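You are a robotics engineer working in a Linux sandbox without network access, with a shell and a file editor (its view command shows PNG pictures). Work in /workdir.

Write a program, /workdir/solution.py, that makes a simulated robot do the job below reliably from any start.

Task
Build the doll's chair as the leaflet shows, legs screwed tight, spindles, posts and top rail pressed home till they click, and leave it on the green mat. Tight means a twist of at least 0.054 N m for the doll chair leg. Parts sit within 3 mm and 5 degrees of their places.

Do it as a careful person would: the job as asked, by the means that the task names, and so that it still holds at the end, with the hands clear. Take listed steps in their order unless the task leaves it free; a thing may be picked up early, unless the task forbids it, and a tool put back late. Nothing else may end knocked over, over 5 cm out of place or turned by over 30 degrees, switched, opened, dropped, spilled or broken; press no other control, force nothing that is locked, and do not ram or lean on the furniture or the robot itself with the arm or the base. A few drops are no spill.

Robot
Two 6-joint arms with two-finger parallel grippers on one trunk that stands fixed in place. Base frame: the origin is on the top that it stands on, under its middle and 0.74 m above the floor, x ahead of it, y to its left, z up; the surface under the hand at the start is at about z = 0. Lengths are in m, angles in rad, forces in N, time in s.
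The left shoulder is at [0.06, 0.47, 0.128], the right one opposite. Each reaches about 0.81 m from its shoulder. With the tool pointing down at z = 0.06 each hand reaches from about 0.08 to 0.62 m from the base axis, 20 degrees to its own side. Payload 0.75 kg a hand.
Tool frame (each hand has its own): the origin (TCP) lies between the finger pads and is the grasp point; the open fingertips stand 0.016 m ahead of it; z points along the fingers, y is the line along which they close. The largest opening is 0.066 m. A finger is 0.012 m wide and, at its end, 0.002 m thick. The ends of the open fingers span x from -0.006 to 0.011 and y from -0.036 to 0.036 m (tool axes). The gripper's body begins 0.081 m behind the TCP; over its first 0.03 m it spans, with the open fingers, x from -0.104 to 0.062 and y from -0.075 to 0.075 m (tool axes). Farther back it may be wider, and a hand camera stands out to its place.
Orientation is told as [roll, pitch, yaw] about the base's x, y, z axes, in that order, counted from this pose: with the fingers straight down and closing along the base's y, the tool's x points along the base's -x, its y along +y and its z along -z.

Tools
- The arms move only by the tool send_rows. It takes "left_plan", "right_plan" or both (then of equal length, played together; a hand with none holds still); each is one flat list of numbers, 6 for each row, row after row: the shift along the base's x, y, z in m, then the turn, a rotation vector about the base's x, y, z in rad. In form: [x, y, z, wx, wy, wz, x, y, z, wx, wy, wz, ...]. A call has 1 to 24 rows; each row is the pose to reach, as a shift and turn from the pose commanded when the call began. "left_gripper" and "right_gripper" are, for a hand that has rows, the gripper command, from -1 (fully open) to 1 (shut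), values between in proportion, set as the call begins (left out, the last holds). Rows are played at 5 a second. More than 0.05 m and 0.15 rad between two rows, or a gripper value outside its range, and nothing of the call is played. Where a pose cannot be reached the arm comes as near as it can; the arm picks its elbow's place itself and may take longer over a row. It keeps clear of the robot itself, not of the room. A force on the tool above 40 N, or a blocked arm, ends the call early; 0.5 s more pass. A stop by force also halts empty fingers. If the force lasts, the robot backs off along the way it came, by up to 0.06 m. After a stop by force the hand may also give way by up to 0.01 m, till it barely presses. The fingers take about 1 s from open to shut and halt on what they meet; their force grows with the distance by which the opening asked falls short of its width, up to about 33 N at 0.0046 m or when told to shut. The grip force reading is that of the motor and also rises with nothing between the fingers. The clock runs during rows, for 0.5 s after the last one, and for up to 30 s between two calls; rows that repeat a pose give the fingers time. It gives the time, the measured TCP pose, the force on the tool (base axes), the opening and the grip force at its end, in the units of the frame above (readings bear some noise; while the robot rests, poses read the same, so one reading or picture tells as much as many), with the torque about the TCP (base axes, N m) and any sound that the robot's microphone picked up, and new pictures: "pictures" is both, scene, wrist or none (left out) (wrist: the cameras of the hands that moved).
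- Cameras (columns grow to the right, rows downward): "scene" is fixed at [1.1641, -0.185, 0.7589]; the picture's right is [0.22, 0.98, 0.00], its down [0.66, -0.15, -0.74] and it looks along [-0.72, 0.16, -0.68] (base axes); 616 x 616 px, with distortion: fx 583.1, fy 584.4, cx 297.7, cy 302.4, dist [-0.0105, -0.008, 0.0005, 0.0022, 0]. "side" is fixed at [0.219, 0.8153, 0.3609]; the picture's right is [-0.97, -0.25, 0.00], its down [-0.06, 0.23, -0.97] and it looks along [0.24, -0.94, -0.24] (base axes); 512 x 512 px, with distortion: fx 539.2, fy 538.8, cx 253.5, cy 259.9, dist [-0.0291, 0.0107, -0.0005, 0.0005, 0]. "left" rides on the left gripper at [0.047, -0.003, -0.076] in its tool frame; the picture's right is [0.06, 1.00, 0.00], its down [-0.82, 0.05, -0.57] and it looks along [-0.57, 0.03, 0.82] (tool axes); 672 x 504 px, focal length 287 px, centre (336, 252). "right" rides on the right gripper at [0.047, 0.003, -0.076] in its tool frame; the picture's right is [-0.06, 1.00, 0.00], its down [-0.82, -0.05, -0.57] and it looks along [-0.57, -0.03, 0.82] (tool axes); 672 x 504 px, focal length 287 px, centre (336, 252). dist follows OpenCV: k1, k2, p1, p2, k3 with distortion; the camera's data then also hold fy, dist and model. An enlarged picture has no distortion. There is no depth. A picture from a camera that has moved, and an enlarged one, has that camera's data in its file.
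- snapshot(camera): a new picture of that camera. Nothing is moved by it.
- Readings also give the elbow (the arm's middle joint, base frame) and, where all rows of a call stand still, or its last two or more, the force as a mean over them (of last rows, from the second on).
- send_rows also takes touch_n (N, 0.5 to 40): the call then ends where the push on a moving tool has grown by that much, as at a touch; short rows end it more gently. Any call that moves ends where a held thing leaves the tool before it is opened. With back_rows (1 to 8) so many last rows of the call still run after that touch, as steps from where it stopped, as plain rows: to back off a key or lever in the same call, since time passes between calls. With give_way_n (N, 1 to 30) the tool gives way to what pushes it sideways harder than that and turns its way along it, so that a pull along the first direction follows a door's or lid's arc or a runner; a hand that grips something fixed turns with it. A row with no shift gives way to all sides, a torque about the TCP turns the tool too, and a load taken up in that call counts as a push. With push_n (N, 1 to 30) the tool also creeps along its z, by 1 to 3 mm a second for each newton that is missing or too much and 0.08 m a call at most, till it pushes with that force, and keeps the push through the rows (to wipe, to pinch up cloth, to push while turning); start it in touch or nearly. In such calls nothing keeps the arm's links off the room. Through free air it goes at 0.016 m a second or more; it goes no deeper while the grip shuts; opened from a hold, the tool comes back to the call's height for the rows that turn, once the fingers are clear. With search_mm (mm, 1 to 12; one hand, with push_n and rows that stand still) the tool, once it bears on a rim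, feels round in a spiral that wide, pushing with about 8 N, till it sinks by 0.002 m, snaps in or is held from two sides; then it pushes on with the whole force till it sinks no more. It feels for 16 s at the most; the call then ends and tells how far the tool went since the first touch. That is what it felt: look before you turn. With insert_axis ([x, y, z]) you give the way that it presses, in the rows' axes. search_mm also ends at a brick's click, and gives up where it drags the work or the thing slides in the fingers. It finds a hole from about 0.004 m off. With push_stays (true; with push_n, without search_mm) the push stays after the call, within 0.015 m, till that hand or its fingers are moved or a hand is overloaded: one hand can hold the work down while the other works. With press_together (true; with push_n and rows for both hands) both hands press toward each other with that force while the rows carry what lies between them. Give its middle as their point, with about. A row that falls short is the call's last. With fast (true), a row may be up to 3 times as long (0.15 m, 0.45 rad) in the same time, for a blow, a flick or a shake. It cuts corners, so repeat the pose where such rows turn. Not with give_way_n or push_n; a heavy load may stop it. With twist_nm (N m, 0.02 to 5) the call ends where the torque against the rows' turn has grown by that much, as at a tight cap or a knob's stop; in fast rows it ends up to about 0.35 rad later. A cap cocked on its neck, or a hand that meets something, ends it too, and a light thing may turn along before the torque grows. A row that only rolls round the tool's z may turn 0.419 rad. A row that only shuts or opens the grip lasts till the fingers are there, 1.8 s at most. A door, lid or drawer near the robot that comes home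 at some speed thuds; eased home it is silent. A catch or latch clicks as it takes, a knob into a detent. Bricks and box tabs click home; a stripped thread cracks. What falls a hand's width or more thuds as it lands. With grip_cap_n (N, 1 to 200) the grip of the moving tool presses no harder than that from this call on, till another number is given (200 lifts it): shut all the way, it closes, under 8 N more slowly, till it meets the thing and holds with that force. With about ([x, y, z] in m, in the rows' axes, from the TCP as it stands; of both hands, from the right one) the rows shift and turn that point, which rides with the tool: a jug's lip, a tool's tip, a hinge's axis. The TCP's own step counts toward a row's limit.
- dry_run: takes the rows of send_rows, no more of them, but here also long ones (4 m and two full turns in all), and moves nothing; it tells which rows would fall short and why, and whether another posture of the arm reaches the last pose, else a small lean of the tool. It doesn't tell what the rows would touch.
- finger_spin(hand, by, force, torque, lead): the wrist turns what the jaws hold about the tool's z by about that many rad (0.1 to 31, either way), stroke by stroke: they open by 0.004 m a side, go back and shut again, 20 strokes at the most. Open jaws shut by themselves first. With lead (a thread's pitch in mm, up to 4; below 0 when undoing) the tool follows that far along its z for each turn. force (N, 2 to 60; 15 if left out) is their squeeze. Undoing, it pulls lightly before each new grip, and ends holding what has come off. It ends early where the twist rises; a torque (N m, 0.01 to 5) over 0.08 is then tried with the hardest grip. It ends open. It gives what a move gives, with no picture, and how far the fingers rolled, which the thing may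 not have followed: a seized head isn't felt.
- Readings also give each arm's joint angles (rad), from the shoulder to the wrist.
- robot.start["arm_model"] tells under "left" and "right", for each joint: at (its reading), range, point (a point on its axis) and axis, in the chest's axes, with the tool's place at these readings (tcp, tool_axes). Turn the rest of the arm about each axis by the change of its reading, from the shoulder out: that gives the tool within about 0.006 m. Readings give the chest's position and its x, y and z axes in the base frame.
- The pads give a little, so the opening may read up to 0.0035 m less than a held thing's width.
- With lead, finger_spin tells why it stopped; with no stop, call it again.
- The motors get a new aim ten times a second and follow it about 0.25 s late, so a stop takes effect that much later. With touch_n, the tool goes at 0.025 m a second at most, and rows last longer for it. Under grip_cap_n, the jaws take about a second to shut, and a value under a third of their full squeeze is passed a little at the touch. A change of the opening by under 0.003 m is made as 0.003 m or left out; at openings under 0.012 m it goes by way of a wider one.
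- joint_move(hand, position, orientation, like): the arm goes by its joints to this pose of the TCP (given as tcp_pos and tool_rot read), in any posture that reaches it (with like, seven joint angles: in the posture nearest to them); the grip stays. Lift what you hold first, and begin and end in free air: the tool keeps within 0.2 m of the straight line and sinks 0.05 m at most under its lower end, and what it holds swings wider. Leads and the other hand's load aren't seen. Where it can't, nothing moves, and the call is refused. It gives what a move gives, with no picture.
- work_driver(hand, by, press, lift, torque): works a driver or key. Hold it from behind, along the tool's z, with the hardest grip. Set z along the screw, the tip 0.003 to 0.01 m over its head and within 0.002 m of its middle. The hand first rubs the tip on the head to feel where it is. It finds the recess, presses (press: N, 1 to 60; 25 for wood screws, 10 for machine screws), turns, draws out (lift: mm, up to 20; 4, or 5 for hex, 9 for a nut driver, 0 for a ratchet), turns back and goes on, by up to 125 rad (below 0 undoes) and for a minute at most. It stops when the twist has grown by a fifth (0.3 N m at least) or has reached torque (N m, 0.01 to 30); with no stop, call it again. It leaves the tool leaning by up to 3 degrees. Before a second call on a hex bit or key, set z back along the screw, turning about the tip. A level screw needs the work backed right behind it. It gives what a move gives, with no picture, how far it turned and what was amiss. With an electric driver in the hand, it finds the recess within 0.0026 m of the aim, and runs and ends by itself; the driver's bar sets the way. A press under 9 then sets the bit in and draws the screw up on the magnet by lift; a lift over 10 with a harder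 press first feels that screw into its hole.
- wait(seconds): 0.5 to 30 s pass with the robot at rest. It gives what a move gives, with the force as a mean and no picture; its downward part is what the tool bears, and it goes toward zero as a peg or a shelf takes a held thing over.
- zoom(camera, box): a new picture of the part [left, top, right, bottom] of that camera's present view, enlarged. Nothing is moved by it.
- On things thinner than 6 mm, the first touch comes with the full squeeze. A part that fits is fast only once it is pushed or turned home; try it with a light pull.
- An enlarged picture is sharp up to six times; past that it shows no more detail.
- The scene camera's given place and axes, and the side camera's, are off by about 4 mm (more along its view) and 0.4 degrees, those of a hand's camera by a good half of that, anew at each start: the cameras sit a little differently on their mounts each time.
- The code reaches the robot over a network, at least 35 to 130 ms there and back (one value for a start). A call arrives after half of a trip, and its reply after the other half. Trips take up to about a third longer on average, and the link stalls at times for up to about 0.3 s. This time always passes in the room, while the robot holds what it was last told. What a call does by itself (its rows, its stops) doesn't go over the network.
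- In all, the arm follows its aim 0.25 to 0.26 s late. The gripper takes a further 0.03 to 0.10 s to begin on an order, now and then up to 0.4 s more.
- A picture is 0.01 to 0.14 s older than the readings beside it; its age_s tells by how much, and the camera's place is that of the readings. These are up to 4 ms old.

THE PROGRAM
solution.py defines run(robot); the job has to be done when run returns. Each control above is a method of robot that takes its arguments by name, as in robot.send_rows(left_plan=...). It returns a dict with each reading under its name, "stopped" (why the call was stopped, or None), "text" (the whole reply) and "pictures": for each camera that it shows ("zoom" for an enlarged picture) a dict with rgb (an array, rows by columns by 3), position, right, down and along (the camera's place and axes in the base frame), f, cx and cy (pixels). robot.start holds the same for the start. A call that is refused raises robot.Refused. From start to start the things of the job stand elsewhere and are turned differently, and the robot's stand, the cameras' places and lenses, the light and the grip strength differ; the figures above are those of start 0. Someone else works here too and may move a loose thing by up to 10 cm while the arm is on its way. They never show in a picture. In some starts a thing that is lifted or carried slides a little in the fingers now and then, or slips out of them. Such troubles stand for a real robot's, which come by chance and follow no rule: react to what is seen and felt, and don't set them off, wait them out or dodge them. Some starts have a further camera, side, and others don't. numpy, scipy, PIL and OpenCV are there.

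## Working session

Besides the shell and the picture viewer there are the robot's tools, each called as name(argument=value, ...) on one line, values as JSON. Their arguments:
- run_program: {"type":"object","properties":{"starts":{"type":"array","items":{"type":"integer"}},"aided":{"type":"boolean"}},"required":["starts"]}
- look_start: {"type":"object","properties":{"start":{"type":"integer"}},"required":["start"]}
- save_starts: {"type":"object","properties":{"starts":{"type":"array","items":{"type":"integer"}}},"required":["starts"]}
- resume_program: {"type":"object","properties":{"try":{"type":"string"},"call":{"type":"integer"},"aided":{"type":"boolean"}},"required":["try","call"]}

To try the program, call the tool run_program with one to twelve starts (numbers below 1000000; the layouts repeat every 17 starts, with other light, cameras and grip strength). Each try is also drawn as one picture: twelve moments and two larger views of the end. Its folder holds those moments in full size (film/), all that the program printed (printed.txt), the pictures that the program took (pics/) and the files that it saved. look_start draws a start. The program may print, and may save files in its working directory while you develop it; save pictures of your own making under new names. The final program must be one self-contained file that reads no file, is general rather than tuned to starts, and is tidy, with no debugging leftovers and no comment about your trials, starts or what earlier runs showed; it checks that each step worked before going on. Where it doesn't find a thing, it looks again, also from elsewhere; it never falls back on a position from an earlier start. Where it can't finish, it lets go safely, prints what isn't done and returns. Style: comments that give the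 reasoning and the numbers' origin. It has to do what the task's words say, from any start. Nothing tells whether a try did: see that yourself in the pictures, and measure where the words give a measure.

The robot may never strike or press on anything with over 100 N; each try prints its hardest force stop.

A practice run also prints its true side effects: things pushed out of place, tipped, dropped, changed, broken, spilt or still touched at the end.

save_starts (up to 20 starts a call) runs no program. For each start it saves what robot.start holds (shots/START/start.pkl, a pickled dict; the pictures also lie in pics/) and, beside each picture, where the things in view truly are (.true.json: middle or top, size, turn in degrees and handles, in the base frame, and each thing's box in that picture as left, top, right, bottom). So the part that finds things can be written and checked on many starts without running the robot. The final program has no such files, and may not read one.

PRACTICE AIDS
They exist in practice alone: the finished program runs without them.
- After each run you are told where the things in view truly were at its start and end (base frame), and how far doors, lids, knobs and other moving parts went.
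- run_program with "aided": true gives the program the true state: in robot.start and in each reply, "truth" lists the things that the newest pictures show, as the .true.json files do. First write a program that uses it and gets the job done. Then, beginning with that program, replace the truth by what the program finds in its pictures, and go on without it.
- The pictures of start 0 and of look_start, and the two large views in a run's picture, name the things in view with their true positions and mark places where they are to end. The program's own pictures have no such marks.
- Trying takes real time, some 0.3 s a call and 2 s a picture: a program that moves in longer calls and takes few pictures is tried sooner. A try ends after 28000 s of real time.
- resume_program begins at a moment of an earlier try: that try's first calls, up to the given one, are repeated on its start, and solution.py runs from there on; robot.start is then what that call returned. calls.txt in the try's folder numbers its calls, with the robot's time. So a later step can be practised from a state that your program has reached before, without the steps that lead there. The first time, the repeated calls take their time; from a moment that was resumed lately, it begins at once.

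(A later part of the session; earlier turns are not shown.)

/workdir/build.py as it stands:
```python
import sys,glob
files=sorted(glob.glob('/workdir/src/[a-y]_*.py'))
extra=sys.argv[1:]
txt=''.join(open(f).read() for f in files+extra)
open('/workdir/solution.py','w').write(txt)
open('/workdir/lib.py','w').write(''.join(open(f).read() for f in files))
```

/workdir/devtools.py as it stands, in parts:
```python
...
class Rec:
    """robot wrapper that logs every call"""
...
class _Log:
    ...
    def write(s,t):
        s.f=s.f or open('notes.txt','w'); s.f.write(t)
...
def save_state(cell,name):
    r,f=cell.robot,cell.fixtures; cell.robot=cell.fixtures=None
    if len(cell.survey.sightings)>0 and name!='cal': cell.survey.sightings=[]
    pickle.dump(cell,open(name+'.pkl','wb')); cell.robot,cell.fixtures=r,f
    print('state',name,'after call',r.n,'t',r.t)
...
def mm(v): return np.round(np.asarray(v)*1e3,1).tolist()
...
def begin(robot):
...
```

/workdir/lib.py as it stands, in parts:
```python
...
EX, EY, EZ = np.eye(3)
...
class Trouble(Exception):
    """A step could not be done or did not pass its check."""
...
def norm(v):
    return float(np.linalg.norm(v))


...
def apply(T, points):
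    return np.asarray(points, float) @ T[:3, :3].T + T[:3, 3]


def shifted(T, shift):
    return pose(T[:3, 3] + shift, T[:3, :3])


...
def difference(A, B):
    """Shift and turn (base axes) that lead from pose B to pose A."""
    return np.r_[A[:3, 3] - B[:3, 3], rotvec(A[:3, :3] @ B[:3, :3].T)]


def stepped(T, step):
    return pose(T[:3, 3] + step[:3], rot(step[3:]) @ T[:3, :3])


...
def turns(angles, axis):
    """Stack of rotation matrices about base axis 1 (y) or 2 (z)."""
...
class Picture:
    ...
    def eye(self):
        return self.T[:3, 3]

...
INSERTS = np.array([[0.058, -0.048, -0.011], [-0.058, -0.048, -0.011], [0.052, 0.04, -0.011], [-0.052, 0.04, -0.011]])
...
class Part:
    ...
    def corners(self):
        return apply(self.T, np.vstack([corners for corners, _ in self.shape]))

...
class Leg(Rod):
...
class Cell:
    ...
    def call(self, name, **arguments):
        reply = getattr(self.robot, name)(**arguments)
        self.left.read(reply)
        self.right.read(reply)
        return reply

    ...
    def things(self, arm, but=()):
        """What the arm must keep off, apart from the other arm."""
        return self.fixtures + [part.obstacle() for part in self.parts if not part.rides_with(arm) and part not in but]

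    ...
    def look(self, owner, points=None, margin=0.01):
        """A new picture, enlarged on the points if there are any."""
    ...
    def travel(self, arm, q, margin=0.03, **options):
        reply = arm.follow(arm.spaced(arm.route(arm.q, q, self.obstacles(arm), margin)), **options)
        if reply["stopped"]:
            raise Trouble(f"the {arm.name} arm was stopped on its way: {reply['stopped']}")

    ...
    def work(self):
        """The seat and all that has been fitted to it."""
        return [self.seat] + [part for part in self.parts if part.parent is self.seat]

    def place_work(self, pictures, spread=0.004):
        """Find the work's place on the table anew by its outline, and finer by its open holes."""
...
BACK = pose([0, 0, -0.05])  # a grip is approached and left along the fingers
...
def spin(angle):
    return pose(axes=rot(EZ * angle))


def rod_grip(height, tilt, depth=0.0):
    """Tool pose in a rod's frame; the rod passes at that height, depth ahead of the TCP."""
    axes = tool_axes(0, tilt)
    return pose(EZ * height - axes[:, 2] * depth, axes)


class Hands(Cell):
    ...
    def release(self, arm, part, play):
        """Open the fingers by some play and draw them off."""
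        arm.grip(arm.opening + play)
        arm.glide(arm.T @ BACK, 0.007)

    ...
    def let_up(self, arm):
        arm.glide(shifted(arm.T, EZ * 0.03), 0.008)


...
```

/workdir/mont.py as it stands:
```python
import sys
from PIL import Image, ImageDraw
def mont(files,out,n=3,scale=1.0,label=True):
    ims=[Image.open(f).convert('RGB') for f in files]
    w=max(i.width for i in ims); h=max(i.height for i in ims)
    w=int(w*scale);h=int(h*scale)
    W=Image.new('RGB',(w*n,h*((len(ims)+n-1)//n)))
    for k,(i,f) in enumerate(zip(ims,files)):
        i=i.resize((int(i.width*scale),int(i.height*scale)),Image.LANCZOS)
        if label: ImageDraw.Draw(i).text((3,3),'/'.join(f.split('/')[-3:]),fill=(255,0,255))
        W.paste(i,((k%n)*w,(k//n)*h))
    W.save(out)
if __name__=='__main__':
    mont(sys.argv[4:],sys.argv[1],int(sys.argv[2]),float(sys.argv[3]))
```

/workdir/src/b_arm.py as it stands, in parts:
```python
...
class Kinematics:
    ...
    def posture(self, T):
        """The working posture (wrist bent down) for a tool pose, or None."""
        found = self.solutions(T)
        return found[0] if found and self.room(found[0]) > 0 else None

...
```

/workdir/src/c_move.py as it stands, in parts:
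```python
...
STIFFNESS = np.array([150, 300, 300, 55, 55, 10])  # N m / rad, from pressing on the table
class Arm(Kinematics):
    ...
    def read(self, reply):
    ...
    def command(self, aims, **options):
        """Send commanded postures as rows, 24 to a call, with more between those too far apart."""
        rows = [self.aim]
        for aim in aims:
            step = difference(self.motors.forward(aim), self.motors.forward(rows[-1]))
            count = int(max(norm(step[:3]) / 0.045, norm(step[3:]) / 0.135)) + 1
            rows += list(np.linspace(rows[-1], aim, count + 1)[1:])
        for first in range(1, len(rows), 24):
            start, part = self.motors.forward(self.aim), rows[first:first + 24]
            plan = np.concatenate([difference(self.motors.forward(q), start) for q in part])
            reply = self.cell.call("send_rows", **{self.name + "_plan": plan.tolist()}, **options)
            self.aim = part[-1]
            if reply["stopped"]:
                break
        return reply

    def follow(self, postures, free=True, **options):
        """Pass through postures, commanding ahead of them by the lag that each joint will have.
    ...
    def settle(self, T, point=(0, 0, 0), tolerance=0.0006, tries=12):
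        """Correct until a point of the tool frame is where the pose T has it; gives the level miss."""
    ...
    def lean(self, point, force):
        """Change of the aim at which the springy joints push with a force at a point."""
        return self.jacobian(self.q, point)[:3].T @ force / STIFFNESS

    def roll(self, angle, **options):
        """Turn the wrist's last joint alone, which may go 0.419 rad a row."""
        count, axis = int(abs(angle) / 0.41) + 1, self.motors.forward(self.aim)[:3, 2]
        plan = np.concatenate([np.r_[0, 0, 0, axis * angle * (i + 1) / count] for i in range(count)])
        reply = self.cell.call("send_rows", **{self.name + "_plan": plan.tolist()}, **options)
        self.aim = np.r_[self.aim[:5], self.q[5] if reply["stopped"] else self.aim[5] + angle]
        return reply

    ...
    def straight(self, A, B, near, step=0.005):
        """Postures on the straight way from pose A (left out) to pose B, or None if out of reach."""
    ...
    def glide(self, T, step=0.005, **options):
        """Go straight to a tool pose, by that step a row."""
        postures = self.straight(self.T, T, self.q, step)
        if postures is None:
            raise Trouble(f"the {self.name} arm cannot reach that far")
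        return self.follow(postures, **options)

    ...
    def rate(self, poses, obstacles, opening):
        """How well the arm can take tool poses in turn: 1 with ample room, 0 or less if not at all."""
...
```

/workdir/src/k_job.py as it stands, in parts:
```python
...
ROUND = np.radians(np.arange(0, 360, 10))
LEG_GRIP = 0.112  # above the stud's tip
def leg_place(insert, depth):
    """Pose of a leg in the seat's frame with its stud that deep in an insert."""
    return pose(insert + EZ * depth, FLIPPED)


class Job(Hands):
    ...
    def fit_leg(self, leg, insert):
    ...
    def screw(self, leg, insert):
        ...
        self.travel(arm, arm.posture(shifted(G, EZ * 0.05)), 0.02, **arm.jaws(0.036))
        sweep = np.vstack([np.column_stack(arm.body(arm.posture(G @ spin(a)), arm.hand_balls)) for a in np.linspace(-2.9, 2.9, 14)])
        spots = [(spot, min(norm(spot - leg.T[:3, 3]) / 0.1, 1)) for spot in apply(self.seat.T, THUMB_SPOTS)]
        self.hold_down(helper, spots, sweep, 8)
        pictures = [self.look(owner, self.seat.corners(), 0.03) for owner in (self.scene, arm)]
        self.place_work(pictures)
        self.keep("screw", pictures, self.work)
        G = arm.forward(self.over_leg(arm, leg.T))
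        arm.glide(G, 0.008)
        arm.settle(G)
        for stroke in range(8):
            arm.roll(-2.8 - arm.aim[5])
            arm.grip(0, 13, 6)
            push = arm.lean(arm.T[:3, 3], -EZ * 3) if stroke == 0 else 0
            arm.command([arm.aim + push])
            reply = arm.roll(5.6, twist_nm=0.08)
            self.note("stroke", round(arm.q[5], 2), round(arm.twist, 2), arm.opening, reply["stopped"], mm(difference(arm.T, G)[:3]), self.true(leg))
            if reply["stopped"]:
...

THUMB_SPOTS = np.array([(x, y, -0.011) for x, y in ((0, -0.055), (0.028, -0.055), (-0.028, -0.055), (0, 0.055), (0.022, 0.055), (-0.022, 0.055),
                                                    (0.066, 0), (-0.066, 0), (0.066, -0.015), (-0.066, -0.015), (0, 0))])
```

```bash
cd /workdir/runs/018_start3 && cut -c1-420 notes.txt; ls *.jpg; cd /workdir; python3 mont.py view/a.png 1 0.9 runs/018_start3/k*pick.jpg runs/018_start3/k*inspect.jpg
```

```text
[27 56s] left 10
[53 124s] right 9
[53 124s] rms [0.1, 0.4, 0.3, 0.6, 0.2, 0.5, 0.2, 0.2, 1.0, 0.4, 0.4, 0.4, 1.0, 0.3, 0.7, 0.4, 0.5, 0.6, 0.4, 0.2] seat [3.0, 0.5, -4.7]
[53 124s] grip 1 0.6 1.0
[53 124s] grip 2 1.0 1.0
[57 132s] pick [2.8, 1.2, -0.1, 1.1, 14.0, 0.0] [0.65 0.73]
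[63 143s] opening 0.0165
[68 153s] work [0.1, -0.1, 0.0, 0.0, 0.0, 1.0] [0.61 0.48]
[68 153s] discs 8 [-0.0, 0.1, -1.0]
[69 153s] held [0.0, 0.1, 0.7, -9.3, 1.0, 5.2] [0.64 0.68 0.64]
[76 164s] enter [0.5, 3.7] [0.5, -0.7, -3.7]
[79 168s] ([0.424, -0.136, 0.089], 94.0, 180, [0.023, 0.155])
[80 174s] hold 0.78 [473.8, -20.1, 27.0]
[85 185s] held down [1.1, 0.1, 0.7]
[87 185s] work [0.1, 0.3, 0.0, 0.0, 0.0, 2.5] [0.65 0.56]
[87 185s] discs 4 [-0.1, -0.2, -2.9]
[96 201s] stroke 2.79 -0.06 0.016 None [-1.7, 1.6, 1.3] ([0.422, -0.135, 0.089], 133.0, 180, [0.023, 0.155])
[102 213s] stroke 2.79 -0.03 0.0157 None [-1.6, 2.6, 2.4] ([0.421, -0.135, 0.088], 173.0, 180, [0.022, 0.154])
[108 224s] stroke 2.79 -0.01 0.0155 None [-2.4, 3.2, 3.3] ([0.42, -0.135, 0.087], -145.0, 180, [0.021, 0.153])
   >> 113 send_rows ['stopped in row 8 (right hand): the torque grew by the amount asked; the commanded pose is now the measured one']
[114 236s] stroke -0.14 0.07 0.015 stopped in row 8 (right hand): the torque grew by the amount asked; the commanded pose is now the measured one [2.2, -5.7, 4.3] ([0.431, -0.138, 0.086], 81.0, 180, [0.02, 0.152])
[126 246s] [(0.01, 12, -0.141), (-0.07, 20, -0.137), (-0.05, 21, -0.126), (-0.16, 30, -0.123), (-0.16, 26, -0.108), (-0.15, 29, -0.098), (-0.11, 32, -0.089), (-0.2, 32, -0.078), (-0.19, 27, -0.061), (-0.17, 30, -0.052), (-0.21, 32, -0.042), (-0.15, 30, -0.027)]
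[129 248s] ([0.427, -0.136, 0.086], 78.0, 180, [0.02, 0.152]) ([0.438, -0.071, 0.016], -62.0, 180, [0.005, 0.027])
k0057_pick.jpg
k0069_inspect.jpg
k0087_screw.jpg
```

View /workdir/view/a.png

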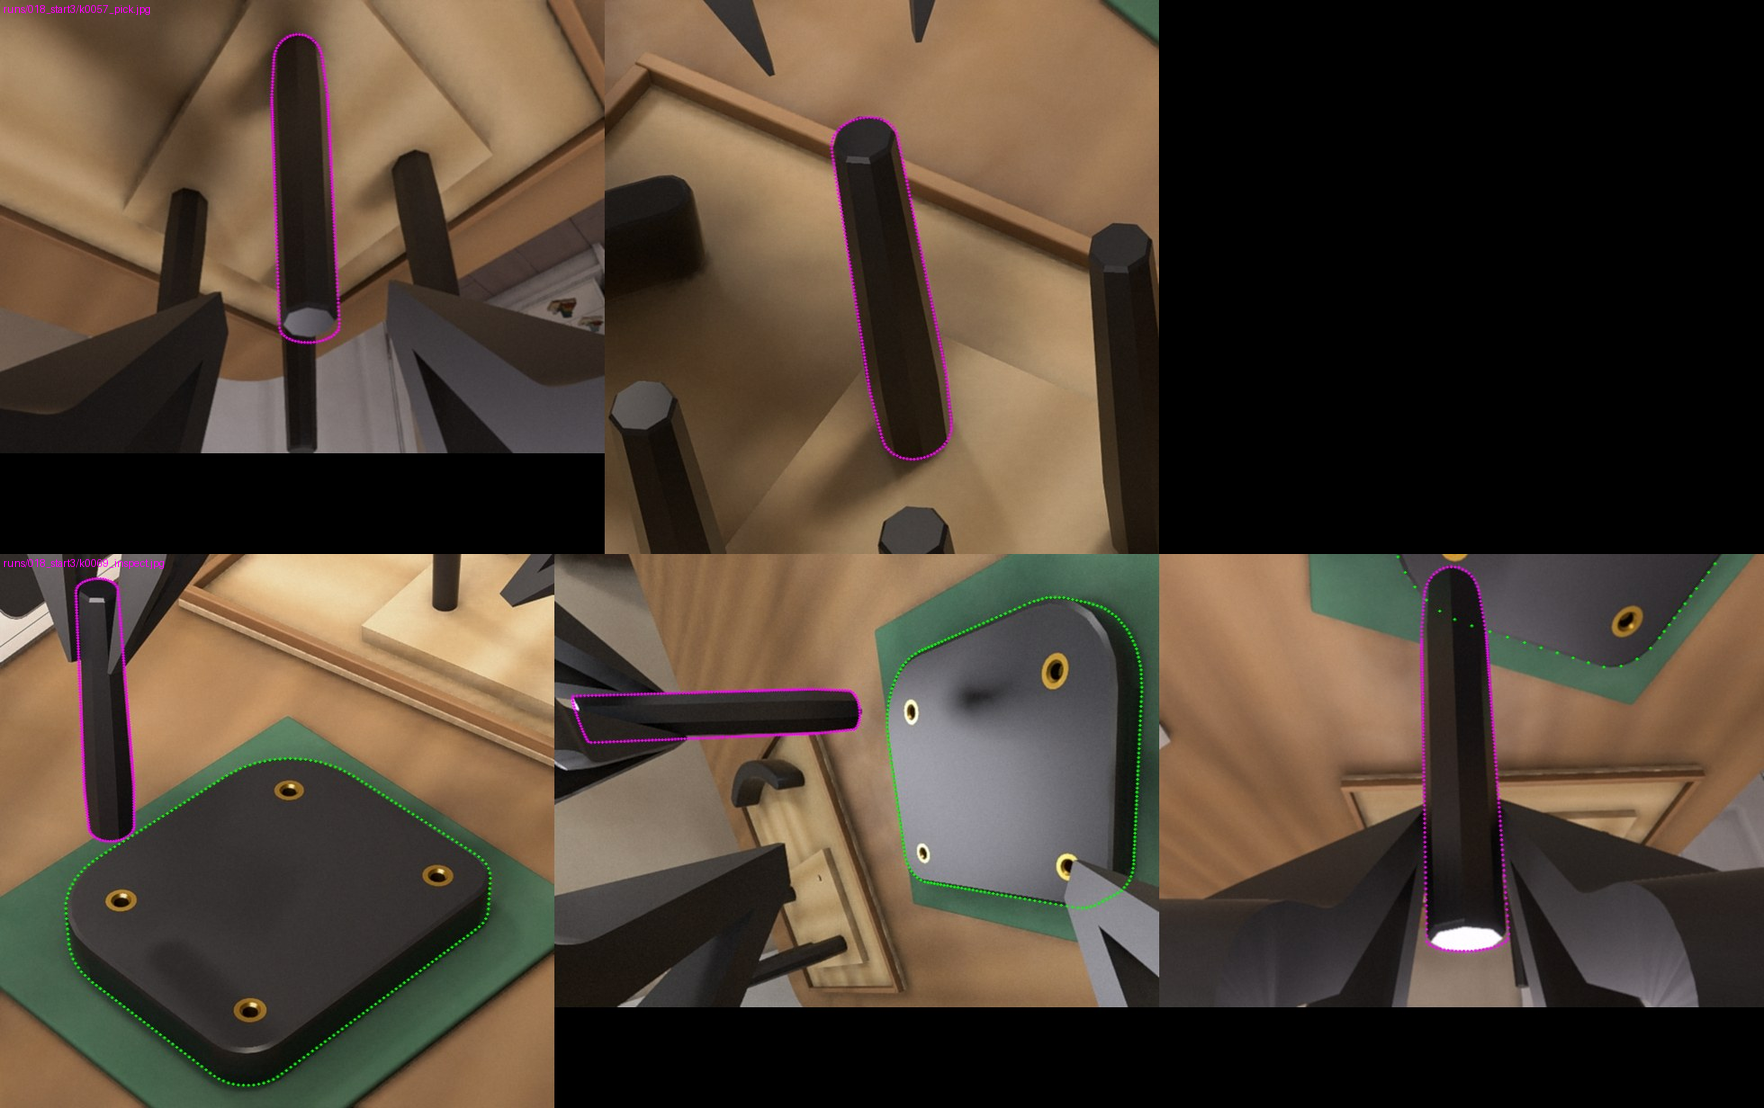

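```bash
cd /workdir
python3 - <<'EOF'
p='/workdir/src/c_move.py'; s=open(p).read()
s=s.replace('''            self.aim = part[-1]
            if reply["stopped"]:
                break
''','''            self.aim = self.q if reply["stopped"] else part[-1]
            if reply["stopped"]:
                break
''')
s=s.replace('''    def roll(self, angle, **options):''','''    def roll(self, angle):''')
s=s.replace('''        reply = self.cell.call("send_rows", **{self.name + "_plan": plan.tolist()}, **options)
        self.aim = np.r_[self.aim[:5], self.q[5] if reply["stopped"] else self.aim[5] + angle]
        return reply
''','''        reply = self.cell.call("send_rows", **{self.name + "_plan": plan.tolist()})
        self.aim = self.q if reply["stopped"] else self.aim + np.eye(6)[5] * angle
''')
open(p,'w').write(s)

p='/workdir/src/k_job.py'; s=open(p).read()
a=s.index("        arm.glide(G, 0.008)\n"); b=s.index("THUMB_SPOTS = ")
s=s[:a]+'''        arm.glide(shifted(G, EZ * 0.008), 0.008)
        arm.settle(shifted(G, EZ * 0.004))
        arm.glide(G, 0.002)
        self.wind(arm)
        self.note("wound", mm(difference(arm.T, G)[:3]), self.true(leg))
        leg.local = leg_place(insert, leg.shank)
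        arm.grip(0.03)
        self.let_up(helper)

    def wind(self, arm):
        """Turn a leg in, stroke by stroke, until it resists. The thread takes three turns, so only the
        last half turn goes in short steps. Held with 13 N a leg slips at about 0.18 N m, which is three
        times what is asked and cannot strip the thread."""
        angle, resisted = 0.0, 0
        while angle < 6 * 2 * np.pi:
            if angle == 0 or arm.aim[5] > 2.7:
                arm.grip(0.028, rows=3)
                arm.roll(-2.8 - arm.aim[5])
                arm.grip(0, 13, 6)
                if abs(arm.opening - Leg.width) > 0.004:
                    raise Trouble("the leg is not between the fingers")
                if angle == 0:
                    arm.command([arm.aim + arm.lean(arm.T[:3, 3], -EZ * 3)])  # so that the thread catches
            step = min(0.04 if resisted else max(16.5 - angle, 0.3), 2.8 - arm.aim[5])
            arm.roll(step)
            angle += step
            # The motor's torque and the joint's lag (10 N m / rad, 0.007 rad when free) tell the same.
            twist = (-arm.twist + STIFFNESS[5] * (arm.aim[5] - arm.q[5] - 0.01)) / 2
            resisted = resisted + 1 if twist > 0.09 else 0
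            self.note("wind", round(angle, 2), round(-arm.twist, 2), round(twist, 2), arm.opening)
            if resisted == 3:
                return
        raise Trouble("the leg does not get tight")

    def plan_move(self, arms, grips, paths):
        """The best arm, grip and path by which to move the work. Grips are tool poses in the seat's
        frame with their part and merit; paths are lists of seat poses with their merit."""
        seat, best = self.seat, (0.0,)
        for arm in arms:
            around = self.things(arm, self.work)
            for grip, part, merit in grips:
                G = seat.T @ grip
                first = merit * arm.rate([G @ BACK, G], self.things(arm, [part]), part.width + 0.02)
                for path, worth in sorted(paths, key=lambda p: -p[1]):
                    if first * worth <= best[0]:
                        break
                    poses = [G] + [T @ grip for T in path]
                    rating = min(first, merit * arm.rate(poses + [poses[-1] @ BACK], around, part.width + 0.01)) * worth
                    if rating > best[0]:
                        best = (rating, arm, grip, part, path)
        self.note("move", round(best[0], 2))
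        if len(best) == 1:
            raise Trouble("no way to move the chair")
        return best[1:]

    def slide_path(self, place, turn):
        """Seat poses that slide it to a place on the table while it turns."""
        T = self.seat.T
        step = np.r_[(place - T[:3, 3])[:2], 0, 0, 0, turn]
        return [stepped(T, share * step) for share in np.linspace(0, 1, 7)[1:]]

    def turn_seat(self, merit):
        """Turn the upturned seat by a tight leg to a pose of greater merit. It goes clockwise, the way
        that tightens the leg."""
        arm, paths = self.right, []
        for turn in np.radians(np.arange(0, 181, 10)):
            path = self.slide_path(self.mat[:3, 3], -turn)
            paths.append((path, merit(path[-1]) * (1 - 0.03 * turn)))
        grips = [(leg.local @ spin(a) @ rod_grip(LEG_GRIP, 0), leg, 1) for leg in self.work[1:] for a in ROUND[::3]]
        arm, grip, leg, path = self.plan_move([arm], grips, paths)
        G = self.seat.T @ grip
        if norm(G[:3, 3] - arm.T[:3, 3]) > 0.015:
            arm.glide(arm.T @ BACK, 0.01)
            self.travel(arm, arm.posture(G @ BACK), 0.02)
        else:
            arm.roll(arm.posture(G)[5] - arm.q[5])
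        arm.glide(G)
        arm.grip(0, 25, 5)
        postures, last = [], G
        for T in path:
            postures += arm.straight(last, T @ grip, postures[-1] if postures else arm.q, 0.012)
            last = T @ grip
        arm.follow(postures, free=False)
        self.seat.T = path[-1]
        self.release(arm, leg, 0.016)
        pictures = [self.look(owner, self.seat.corners(), 0.04) for owner in (self.scene, arm)]
        self.place_work(pictures, 0.01)
        self.keep("turned", pictures, self.work)

    def ease(self, T, insert):
        """From 1 down to 0 as an insert of a seat at T gets too far for a hand that points straight down."""
        return float(np.clip((0.56 - norm((apply(T, insert) - self.right.shoulder)[:2])) / 0.06, 0, 1))

    def fit_legs(self):
        free = list(INSERTS)
        while free:
            def best(T):
                return max(self.ease(T, insert) for insert in free)
            if len(free) < 4:
                if best(self.seat.T) < 0.5:
                    self.turn_seat(best)
                else:
                    self.right.glide(self.right.T @ BACK, 0.01)
            insert = free.pop(int(np.argmax([self.ease(self.seat.T, insert) for insert in free])))
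            leg = min((p for p in self.parts if p.name == "leg" and p.parent is None), key=lambda p: norm(p.T[:3, 3] - self.right.shoulder))
            self.fit_leg(leg, insert)
            self.screw(leg, insert)


'''+s[b:]
open(p,'w').write(s)
EOF
cat > e2.py <<'EOF'
import sys; sys.path.insert(0,'/workdir')
from devtools import *
def run(robot):
    robot=Rec(robot); cell=begin(robot); R=cell.right; save_state(cell,'cal')
    cell.fit_legs(); cell.note(cell.true(cell.seat)); save_state(cell,'legs')
EOF
python3 build.py && cp e2.py solution.py && python3 -c "import devtools"
```

```text
(no output)
```

run_program(starts=[3,0,1,6], aided=true)

```text
start 3: the program crashed; ended at 439 s after 233 calls; force stops 0; side effects: none; picture: runs/019_start3/film.png
truly, at the start (base frame, m): green mat top [0.435, -0.071, 0.005], turned -62.0 degrees; doll chair seat middle [0.435, -0.071, 0.016], turned -62.0 degrees; doll chair leg middle [0.753, -0.268, 0.074], turned 136.0 degrees; doll chair leg middle [0.688, -0.205, 0.074], turned 136.0 degrees; doll chair leg middle [0.701, -0.322, 0.074], turned 136.0 degrees; doll chair leg middle [0.636, -0.259, 0.074], turned 136.0 degrees; corner post middle [0.247, 0.079, 0.069], turned 128.0 degrees; thin spindle middle [0.328, 0.122, 0.069], turned 128.0 degrees; thin spindle middle [0.297, 0.162, 0.069], turned 128.0 degrees; thin spindle middle [0.211, 0.127, 0.069], turned 128.0 degrees; thin spindle middle [0.267, 0.202, 0.069], turned 128.0 degrees; thin spindle middle [0.236, 0.241, 0.069], turned 128.0 degrees; corner post middle [0.174, 0.175, 0.069], turned 128.0 degrees; top rail middle [0.579, -0.38, 0.021], turned 124.0 degrees; leaflet middle [0.165, -0.247, 0.133], turned 126.0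 degrees; green mat middle [0.435, -0.071, 0.003], turned -62.0 degrees
truly, at the end (base frame, m): green mat top [0.437, -0.072, 0.005], turned -63.0 degrees; doll chair seat middle [0.428, -0.038, 0.016], turned 159.0 degrees; doll chair leg middle [0.753, -0.268, 0.074], turned 136.0 degrees; doll chair leg middle [0.465, -0.103, 0.089], turned 179.0 degrees; doll chair leg middle [0.356, -0.062, 0.086], turned 45.0 degrees; doll chair leg middle [0.394, 0.018, 0.086], turned -45.0 degrees; corner post middle [0.247, 0.079, 0.069], turned 128.0 degrees; thin spindle middle [0.328, 0.122, 0.069], turned 128.0 degrees; thin spindle middle [0.297, 0.162, 0.069], turned 128.0 degrees; thin spindle middle [0.211, 0.127, 0.069], turned 128.0 degrees; thin spindle middle [0.267, 0.202, 0.069], turned 128.0 degrees; thin spindle middle [0.236, 0.241, 0.069], turned 128.0 degrees; corner post middle [0.174, 0.175, 0.069], turned 128.0 degrees; top rail middle [0.579, -0.38, 0.021], turned 124.0 degrees; green mat middle [0.437, -0.072, 0.003], turned -63.0 degrees; leg tray middle [0.661, -0.298, 0.008], turned 136.0 degrees
state cal after call 53 t 123.1
Traceback (most recent call last):
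  File "solution.py", line 5, in run
    cell.fit_legs(); cell.note(cell.true(cell.seat)); save_state(cell,'legs')
    ~~~~~~~~~~~~~^^
  File "/workdir/lib.py", line 1366, in fit_legs
    self.screw(leg, insert)
    ~~~~~~~~~~^^^^^^^^^^^^^
  File "/workdir/lib.py", line 1252, in screw
    self.travel(arm, arm.posture(shifted(G, EZ * 0.05)), 0.02, **arm.jaws(0.036))
    ~~~~~~~~~~~^^^^^^^^^^^^^^^^^^^^^^^^^^^^^^^^^^^^^^^^^^^^^^^^^^^^^^^^^^^^^^^^^^
  File "/workdir/lib.py", line 963, in travel
    reply = arm.follow(arm.spaced(arm.route(arm.q, q, self.obstacles(arm), margin)), **options)
                                  ~~~~~~~~~^^^^^^^^^^^^^^^^^^^^^^^^^^^^^^^^^^^^^^^
  File "/workdir/lib.py", line 458, in route
    ends = self.clearance(np.array([start, goal]), obstacles, hand)
                          ~~~~~~~~^^^^^^^^^^^^^^^
ValueError: setting an array element with a sequence. The requested array has an inhomogeneous shape after 1 dimensions. The detected shape was (2,) + inhomogeneous part.

start 0: the program crashed; ended at 593 s after 312 calls; force stops 13, the hardest at 46 N; side effects: doll leg0 is still touched; picture: runs/019_start0/film.png
truly, at the start (base frame, m): green mat top [0.434, -0.086, 0.005], turned 139.0 degrees; doll chair seat middle [0.434, -0.086, 0.016], turned 139.0 degrees; doll chair leg middle [0.743, -0.251, 0.074], turned 139.0 degrees; doll chair leg middle [0.675, -0.192, 0.074], turned 139.0 degrees; doll chair leg middle [0.694, -0.308, 0.074], turned 139.0 degrees; doll chair leg middle [0.626, -0.249, 0.074], turned 139.0 degrees; corner post middle [0.261, 0.074, 0.069], turned 145.0 degrees; thin spindle middle [0.325, 0.139, 0.069], turned 145.0 degrees; thin spindle middle [0.284, 0.167, 0.069], turned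 145.0 degrees; thin spindle middle [0.212, 0.108, 0.069], turned 145.0 degrees; thin spindle middle [0.243, 0.196, 0.069], turned 145.0 degrees; thin spindle middle [0.202, 0.225, 0.069], turned 145.0 degrees; corner post middle [0.163, 0.142, 0.069], turned 145.0 degrees; top rail middle [0.602, -0.345, 0.021], turned 139.0 degrees; spindle tray middle [0.223, 0.124, 0.008], turned 145.0 degrees; leaflet middle [0.189, -0.297, 0.133], turned 144.0 degrees
truly, at the end (base frame, m): green mat top [0.433, -0.076, 0.005], turned 139.0 degrees; doll chair seat middle [0.435, -0.047, 0.016], turned 52.0 degrees; doll chair leg middle [0.433, -0.133, 0.119], turned -115.0 degrees; doll chair leg middle [0.434, -0.113, 0.086], turned -160.0 degrees; doll chair leg middle [0.361, -0.063, 0.086], turned 121.0 degrees; doll chair leg middle [0.433, 0.028, 0.086], turned 175.0 degrees; corner post middle [0.261, 0.074, 0.069], turned 145.0 degrees; thin spindle middle [0.325, 0.139, 0.069], turned 145.0 degrees; thin spindle middle [0.284, 0.167, 0.069], turned 145.0 degrees; thin spindle middle [0.212, 0.108, 0.069], turned 145.0 degrees; thin spindle middle [0.243, 0.196, 0.069], turned 145.0 degrees; thin spindle middle [0.202, 0.225, 0.069], turned 145.0 degrees; corner post middle [0.163, 0.142, 0.069], turned 145.0 degrees; top rail middle [0.602, -0.346, 0.021], turned 139.0 degrees; green mat middle [0.433, -0.076, 0.003], turned 139.0 degrees; leaflet middle [0.191, -0.297, 0.133], turned 144.0 degrees
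state cal after call 51 t 119.8
Traceback (most recent call last):
  File "solution.py", line 5, in run
    cell.fit_legs(); cell.note(cell.true(cell.seat)); save_state(cell,'legs')
    ~~~~~~~~~~~~~^^
  File "/workdir/lib.py", line 1365, in fit_legs
    self.fit_leg(leg, insert)
    ~~~~~~~~~~~~^^^^^^^^^^^^^
  File "/workdir/lib.py", line 1245, in fit_leg
    self.enter(arm, leg, mouth, 0.004)
    ~~~~~~~~~~^^^^^^^^^^^^^^^^^^^^^^^^
  File "/workdir/lib.py", line 1185, in enter
    self.inspect(arm, rod)
    ~~~~~~~~~~~~^^^^^^^^^^
  File "/workdir/lib.py", line 1164, in inspect
    raise Trouble("the seat is not where it was")
lib.Trouble: the seat is not where it was

start 1: the program crashed; ended at 440 s after 243 calls; force stops 0; side effects: doll seat is still touched; picture: runs/019_start1/film.png
truly, at the start (base frame, m): green mat top [0.386, -0.073, 0.005], turned -130.0 degrees; doll chair seat middle [0.386, -0.073, 0.016], turned -130.0 degrees; doll chair leg middle [0.732, -0.221, 0.074], turned 150.0 degrees; doll chair leg middle [0.654, -0.175, 0.074], turned 150.0 degrees; doll chair leg middle [0.694, -0.285, 0.074], turned 150.0 degrees; doll chair leg middle [0.616, -0.24, 0.074], turned 150.0 degrees; corner post middle [0.235, 0.073, 0.069], turned 129.0 degrees; thin spindle middle [0.315, 0.117, 0.069], turned 129.0 degrees; thin spindle middle [0.283, 0.156, 0.069], turned 129.0 degrees; thin spindle middle [0.197, 0.12, 0.069], turned 129.0 degrees; thin spindle middle [0.252, 0.195, 0.069], turned 129.0 degrees; thin spindle middle [0.221, 0.235, 0.069], turned 129.0 degrees; corner post middle [0.16, 0.167, 0.069], turned 129.0 degrees; top rail middle [0.61, -0.339, 0.021], turned 150.0 degrees; green mat middle [0.386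, -0.073, 0.003], turned -130.0 degrees; spindle tray middle [0.213, 0.132, 0.008], turned 129.0 degrees
truly, at the end (base frame, m): green mat top [0.386, -0.072, 0.005], turned -130.0 degrees; doll chair seat middle [0.369, -0.047, 0.016], turned -171.0 degrees; doll chair leg middle [0.732, -0.221, 0.074], turned 150.0 degrees; doll chair leg middle [0.31, -0.227, 0.009], turned -125.0 degrees; doll chair leg middle [0.311, -0.016, 0.086], turned 72.0 degrees; doll chair leg middle [0.319, -0.104, 0.086], turned 39.0 degrees; corner post middle [0.235, 0.073, 0.069], turned 129.0 degrees; thin spindle middle [0.315, 0.117, 0.069], turned 129.0 degrees; thin spindle middle [0.283, 0.156, 0.069], turned 129.0 degrees; thin spindle middle [0.197, 0.12, 0.069], turned 129.0 degrees; thin spindle middle [0.252, 0.195, 0.069], turned 129.0 degrees; thin spindle middle [0.221, 0.235, 0.069], turned 129.0 degrees; corner post middle [0.16, 0.167, 0.069], turned 129.0 degrees; top rail middle [0.61, -0.339, 0.021], turned 150.0 degrees; green mat middle [0.386, -0.072, 0.002], turned -130.0 degrees; spindle tray middle [0.213, 0.132, 0.008], turned 129.0 degrees
state cal after call 52 t 116.8
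Traceback (most recent call last):
  File "solution.py", line 5, in run
    cell.fit_legs(); cell.note(cell.true(cell.seat)); save_state(cell,'legs')
    ~~~~~~~~~~~~~^^
  File "/workdir/lib.py", line 1366, in fit_legs
    self.screw(leg, insert)
    ~~~~~~~~~~^^^^^^^^^^^^^
  File "/workdir/lib.py", line 1263, in screw
    self.wind(arm)
    ~~~~~~~~~^^^^^
  File "/workdir/lib.py", line 1280, in wind
    raise Trouble("the leg is not between the fingers")
lib.Trouble: the leg is not between the fingers

start 6: the program crashed; ended at 109 s after 49 calls; force stops 0; side effects: doll chair leaflet is still touched; picture: runs/019_start6/film.png
truly, at the start (base frame, m): green mat top [0.444, -0.053, 0.005], turned 147.0 degrees; doll chair seat middle [0.444, -0.053, 0.016], turned 147.0 degrees; doll chair leg middle [0.73, -0.24, 0.074], turned 132.0 degrees; doll chair leg middle [0.67, -0.173, 0.074], turned 132.0 degrees; doll chair leg middle [0.674, -0.29, 0.074], turned 132.0 degrees; doll chair leg middle [0.614, -0.223, 0.074], turned 132.0 degrees; corner post middle [0.247, 0.076, 0.069], turned 134.0 degrees; thin spindle middle [0.322, 0.128, 0.069], turned 134.0 degrees; thin spindle middle [0.287, 0.164, 0.069], turned 134.0 degrees; thin spindle middle [0.205, 0.119, 0.069], turned 134.0 degrees; thin spindle middle [0.252, 0.199, 0.069], turned 134.0 degrees; thin spindle middle [0.217, 0.235, 0.069], turned 134.0 degrees; corner post middle [0.163, 0.162, 0.069], turned 134.0 degrees; top rail middle [0.578, -0.316, 0.021], turned 132.0 degrees; spindle tray middle [0.219, 0.133, 0.008], turned 134.0 degrees; green mat middle [0.444, -0.053, 0.003], turned 147.0 degrees
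truly, at the end (base frame, m): green mat top [0.444, -0.053, 0.005], turned 147.0 degrees; doll chair seat middle [0.444, -0.053, 0.016], turned 147.0 degrees; doll chair leg middle [0.73, -0.24, 0.074], turned 132.0 degrees; doll chair leg middle [0.67, -0.173, 0.074], turned 132.0 degrees; doll chair leg middle [0.674, -0.29, 0.074], turned 132.0 degrees; doll chair leg middle [0.614, -0.223, 0.074], turned 132.0 degrees; corner post middle [0.247, 0.076, 0.069], turned 134.0 degrees; thin spindle middle [0.322, 0.128, 0.069], turned 134.0 degrees; thin spindle middle [0.287, 0.164, 0.069], turned 134.0 degrees; thin spindle middle [0.205, 0.119, 0.069], turned 134.0 degrees; thin spindle middle [0.252, 0.199, 0.069], turned 134.0 degrees; thin spindle middle [0.217, 0.235, 0.069], turned 134.0 degrees; corner post middle [0.163, 0.162, 0.069], turned 134.0 degrees; top rail middle [0.578, -0.316, 0.021], turned 132.0 degrees; green mat middle [0.444, -0.053, 0.003], turned 147.0 degrees; spindle tray middle [0.219, 0.133, 0.008], turned 134.0 degrees
Traceback (most recent call last):
  File "solution.py", line 4, in run
    robot=Rec(robot); cell=begin(robot); R=cell.right; save_state(cell,'cal')
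                           ~~~~~^^^^^^^
  File "/workdir/devtools.py", line 97, in begin
    n=cell.calibrate(a); cell.note(a.name,n)
  File "/workdir/lib.py", line 999, in calibrate
    self.travel(arm, q, 0.04)
    ~~~~~~~~~~~^^^^^^^^^^^^^^
  File "/workdir/lib.py", line 965, in travel
    raise Trouble(f"the {arm.name} arm was stopped on its way: {reply['stopped']}")
lib.Trouble: the right arm was stopped on its way: stopped in row 9 (right hand): the arm was blocked (upper arm on something outside); the commanded pose is now the measured one
```

```bash
cd /workdir/runs && grep -v 'wind\|grip' 019_start3/notes.txt | cut -c1-200 | tail -32; grep wind 019_start3/notes.txt | cut -d' ' -f4- | tr '\n' '|' | cut -c1-900; echo; echo ---1;  grep -v 'wind\|grip' 019_start1/notes.txt | cut -c1-200 | tail -24; echo ---0; grep -v 'wind\|grip' 019_start0/notes.txt | cut -c1-200 | tail -50
```

```text
[69 154s] work [0.0, -0.0, 0.0, 0.0, 0.0, 1.0] [0.62 0.49]
[69 154s] discs 8 [-0.0, 0.0, -0.9]
[70 154s] held [-0.1, -1.4, 0.8, -14.8, -19.9, -16.2] [0.65 0.66 0.62]
[76 164s] enter [0.4, 3.9] [-0.1, -0.3, -3.9]
[79 173s] hold 0.78 [473.7, -20.0, 27.0]
[84 184s] held down [0.4, -0.5, 0.8]
[86 184s] work [-0.0, -0.5, 0.0, 0.0, 0.0, -4.3] [0.66 0.54]
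[86 184s] discs 4 [-0.1, -0.2, -1.1]
[125 247s] wound [-0.5, 0.1, -7.4] ([0.423, -0.137, 0.086], 93.0, 180, [0.02, 0.152])
[127 250s] move 0.96
[135 265s] work [-7.7, 19.3, 0.0, 0.0, 0.0, 320.3] [0.73 0.45]
[135 265s] discs 3 [-0.2, -0.1, -1.4]
[139 273s] pick [1.7, 0.9, -1.3, -5.0, 10.5, 0.0] [0.7  0.58]
[141 278s] opening 0.0162
[146 287s] work [0.1, -0.2, 0.0, 0.0, 0.0, -2.1] [0.71 0.4 ]
[146 287s] discs 5 [-0.1, 0.2, 2.1]
[147 287s] held [0.6, -0.9, 1.1, -6.0, -3.9, -12.2] [0.77 0.6  0.64]
[156 301s] enter [0.4, 3.9] [-0.4, -0.9, -3.9]
[159 310s] hold 0.78 [468.0, 2.2, 27.0]
[163 318s] held down [0.1, -0.2, 0.9]
[165 318s] work [0.1, -0.8, 0.0, 0.0, 0.0, -11.0] [0.77 0.43]
[165 318s] discs 4 [-0.2, -0.0, 0.2]
[196 373s] wound [-2.3, -0.5, -9.9] ([0.442, -0.127, 0.086], 130.0, 180, [0.02, 0.152])
[198 377s] move 0.94
[207 394s] work [-3.2, 27.2, 0.0, 0.0, -0.0, 306.7] [0.32 0.14]
[207 394s] discs 0 [0.0, 0.0, 0.0]
[211 402s] pick [2.5, 0.8, -0.9, -0.8, 12.4, 0.0] [0.57 0.74]
[214 409s] opening 0.0158
[219 418s] work [-1.2, 7.3, 0.0, 0.0, 0.0, 106.4] [0.65 0.47]
[219 418s] discs 4 [-0.1, -0.0, 3.3]
[220 418s] held [0.2, 0.3, 0.8, 5.8, 0.5, 6.8] [0.72 0.64 0.35]
[231 434s] enter [0.3, 3.9] [0.5, 0.4, -3.9]
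5.6 0.01 -0.0 0.0162|11.2 0.04 0.02 0.0158|16.5 0.04 0.02 0.016|16.8 -0.0 -0.02 0.016|17.1 0.02 0.0 0.0163|17.4 0.01 -0.01 0.0162|17.7 0.04 0.03 0.0162|18.0 0.03 -0.01 0.0162|18.3 0.05 -0.02 0.0162|18.6 0.06 0.02 0.016|18.9 0.11 0.1 0.016|18.94 0.12 0.1 0.016|18.98 0.11 0.07 0.016|19.28 0.15 0.14 0.0168|19.32 0.15 0.09 0.017|19.62 0.05 0.04 0.017|19.92 0.16 0.17 0.0163|19.96 0.15 0.14 0.0165|20.0 0.18 0.14 0.0166|5.6 0.0 0.02 0.0162|11.2 0.0 -0.01 0.0162|16.5 0.05 0.02 0.0162|16.8 0.01 0.01 0.0162|17.1 0.04 -0.01 0.0163|17.4 0.06 0.04 0.0163|17.7 0.02 0.0 0.0163|18.0 0.03 0.01 0.0163|18.3 0.03 0.01 0.0163|18.6 0.06 0.03 0.0163|18.9 0.06 0.06 0.0162|19.2 0.12 0.11 0.0162|19.24 0.17 0.15 0.0162|19.28 0.21 0.14 0.0163|

---1
[132 248s] pick [0.1, -0.5, -0.8, 6.7, -3.8, 0.0] [0.67 0.63]
[135 254s] opening 0.0156
[141 266s] work [-0.5, 0.0, 0.0, 0.0, -0.0, -11.8] [0.77 0.43]
[141 266s] discs 5 [-0.3, 0.2, 0.4]
[142 266s] held [0.9, 1.7, 0.5, 31.8, -16.6, 7.3] [0.74 0.8  0.65]
[147 274s] enter [0.5, 4.1] [0.1, 0.6, -4.1]
[150 284s] hold 0.62 [439.3, -32.0, 27.0]
[155 292s] held down [0.9, -1.2, 0.9]
[157 292s] work [-0.0, 0.2, 0.0, 0.0, -0.0, -7.1] [0.81 0.62]
[157 292s] discs 2 [-0.2, -0.0, 2.0]
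[194 352s] wound [-0.6, 0.3, -5.0] ([0.321, -0.086, 0.086], 112.0, 180, [0.02, 0.152])
[196 355s] move 0.96
[205 376s] work [-20.8, -7.1, 0.0, 0.0, 0.0, -67.8] [0.37 0.1 ]
[205 376s] discs 0 [0.0, 0.0, 0.0]
[208 382s] pick [-0.1, -0.8, 0.1, -3.8, 14.9, 0.0] [0.66 0.59]
[210 387s] opening 0.0163
[215 396s] work [0.3, -0.3, 0.0, 0.0, 0.0, -4.1] [0.42 0.17]
[215 396s] discs 0 [0.0, 0.0, 0.0]
[216 396s] held [-0.1, 0.2, -0.5, -1.8, -8.5, 17.4] [0.77 0.69 0.69]
[228 412s] enter [0.2, 5.8] [0.1, -0.0, -5.8]
[231 420s] hold 0.78 [388.3, -30.4, 27.0]
[235 429s] held down [1.3, -1.2, 0.9]
[237 429s] work [1.8, -0.4, 0.0, 0.0, -0.0, -1.8] [0.31 0.05]
[237 429s] discs 0 [0.0, 0.0, 0.0]
---0
[134 278s] work [-0.9, -1.4, 0.0, -0.0, -0.0, 10.1] [0.75 0.5 ]
[134 278s] discs 5 [-0.0, 0.1, -0.7]
[135 278s] held [-0.4, 2.6, 0.9, 31.2, -7.7, -16.3] [0.55 0.59 0.63]
[147 295s] enter [0.5, 3.8] [2.4, 0.4, -3.8]
[150 304s] hold 0.78 [450.9, -31.1, 27.0]
[154 314s] held down [1.1, -0.9, 0.8]
[156 314s] work [0.6, 0.3, 0.0, -0.0, -0.0, 3.5] [0.7 0.7]
[156 314s] discs 3 [0.1, 0.2, 2.7]
[191 372s] wound [-0.8, -0.0, -6.6] ([0.446, -0.162, 0.086], -152.0, 180, [0.02, 0.152])
[193 376s] move 0.96
[201 391s] work [-1.2, 3.1, 0.0, -0.0, 0.0, 71.3] [0.76 0.7 ]
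[201 391s] discs 3 [-0.0, -0.0, 1.5]
[205 398s] pick [-2.6, 0.9, -0.5, 0.5, 13.5, 0.0] [0.78 0.69]
[210 408s] opening 0.0156
[217 426s] work [0.2, 0.2, 0.0, -0.0, 0.0, 2.1] [0.69 0.51]
[217 426s] discs 3 [-0.2, -0.2, -1.1]
[218 426s] held [-1.1, 2.3, -0.1, 31.7, -2.2, 13.6] [0.67 0.67 0.63]
[221 432s] enter [0.4, 4.8] [0.2, 0.2, -4.8]
[224 441s] hold 0.65 [461.9, -23.7, 27.0]
[229 453s] held down [0.8, -0.7, 0.9]
[231 453s] work [0.1, 0.1, 0.0, 0.0, -0.0, -1.1] [0.74 0.59]
[231 453s] discs 1 [-0.1, -0.1, -0.4]
[265 511s] wound [0.7, -0.3, -6.0] ([0.448, -0.149, 0.086], -148.0, 180, [0.02, 0.152])
[267 514s] move 0.94
[276 532s] work [-16.8, -7.1, 0.0, -0.0, 0.0, 76.0] [0.19 0.05]
[279 537s] pick [-1.2, 1.0, 2.2, 1.7, 16.5, 0.0] [0.77 0.73]
   >> 280 send_rows ['the right upper arm leant on something, up to 8 N']
   >> 281 send_rows ['the right upper arm leant on something, up to 11 N']
   >> 282 send_rows ['the right upper arm leant on something, up to 10 N']
   >> 283 send_rows ['the right upper arm leant on something, up to 10 N']
[283 545s] opening 0.0144
   >> 284 send_rows ['the right upper arm leant on something, up to 10 N']
[291 566s] work [1.1, 11.4, 0.0, -0.0, -0.0, -69.8] [0.32 0.08]
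[291 566s] discs 0 [0.0, 0.0, 0.0]
[292 566s] held [2.2, -7.4, -3.2, -45.0, -19.3, 6.1] [0.62 0.27 0.54]
   >> 296 send_rows ['stopped in row 3 (right hand): the force on the tool passed its limit at 40 N (the readings are from after the stop); the commanded pose is now the measured one']
   >> 297 send_rows ['stopped in row 4 (right hand): the force on the tool passed its limit at 45 N (the readings are from after the stop); the commanded pose is now the measured one']
   >> 298 send_rows ['stopped in row 4 (right hand): the force on the tool passed its limit at 40 N (the readings are from after the stop); the commanded pose is now the measured one']
   >> 299 send_rows ['stopped in row 4 (right hand): the force on the tool passed its limit at 40 N (the readings are from after the stop); the commanded pose is now the measured one']
   >> 300 send_rows ['stopped in row 4 (right hand): the force on the tool passed its limit at 40 N (the readings are from after the stop); the commanded pose is now the measured one']
   >> 301 send_rows ['stopped in row 4 (right hand): the force on the tool passed its limit at 40 N (the readings are from after the stop); the commanded pose is now the measured one']
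   >> 302 send_rows ['stopped in row 4 (right hand): the force on the tool passed its limit at 40 N (the readings are from after the stop); the commanded pose is now the measured one']
   >> 304 send_rows ['stopped in row 2 (right hand): the force on the tool passed its limit at 41 N (the readings are from after the stop); the commanded pose is now the measured one']
   >> 305 send_rows ['stopped in row 4 (right hand): the force on the tool passed its limit at 44 N (the readings are from after the stop); the commanded pose is now the measured one']
   >> 306 send_rows ['stopped in row 4 (right hand): the force on the tool passed its limit at 45 N (the readings are from after the stop); the commanded pose is now the measured one']
   >> 307 send_rows ['stopped in row 4 (right hand): the force on the tool passed its limit at 46 N (the readings are from after the stop); the commanded pose is now the measured one']
   >> 308 send_rows ['stopped in row 4 (right hand): the force on the tool passed its limit at 45 N (the readings are from after the stop); the commanded pose is now the measured one']
   >> 309 send_rows ['stopped in row 6 (right hand): the force on the tool passed its limit at 40 N (the readings are from after the stop); the commanded pose is now the measured one']
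[309 591s] enter [11.2, -23.3] [11.2, 2.1, 23.3]
[312 593s] work [-7.1, -4.5, 0.0, 0.0, -0.0, -24.7] [0.21 0.04]
```

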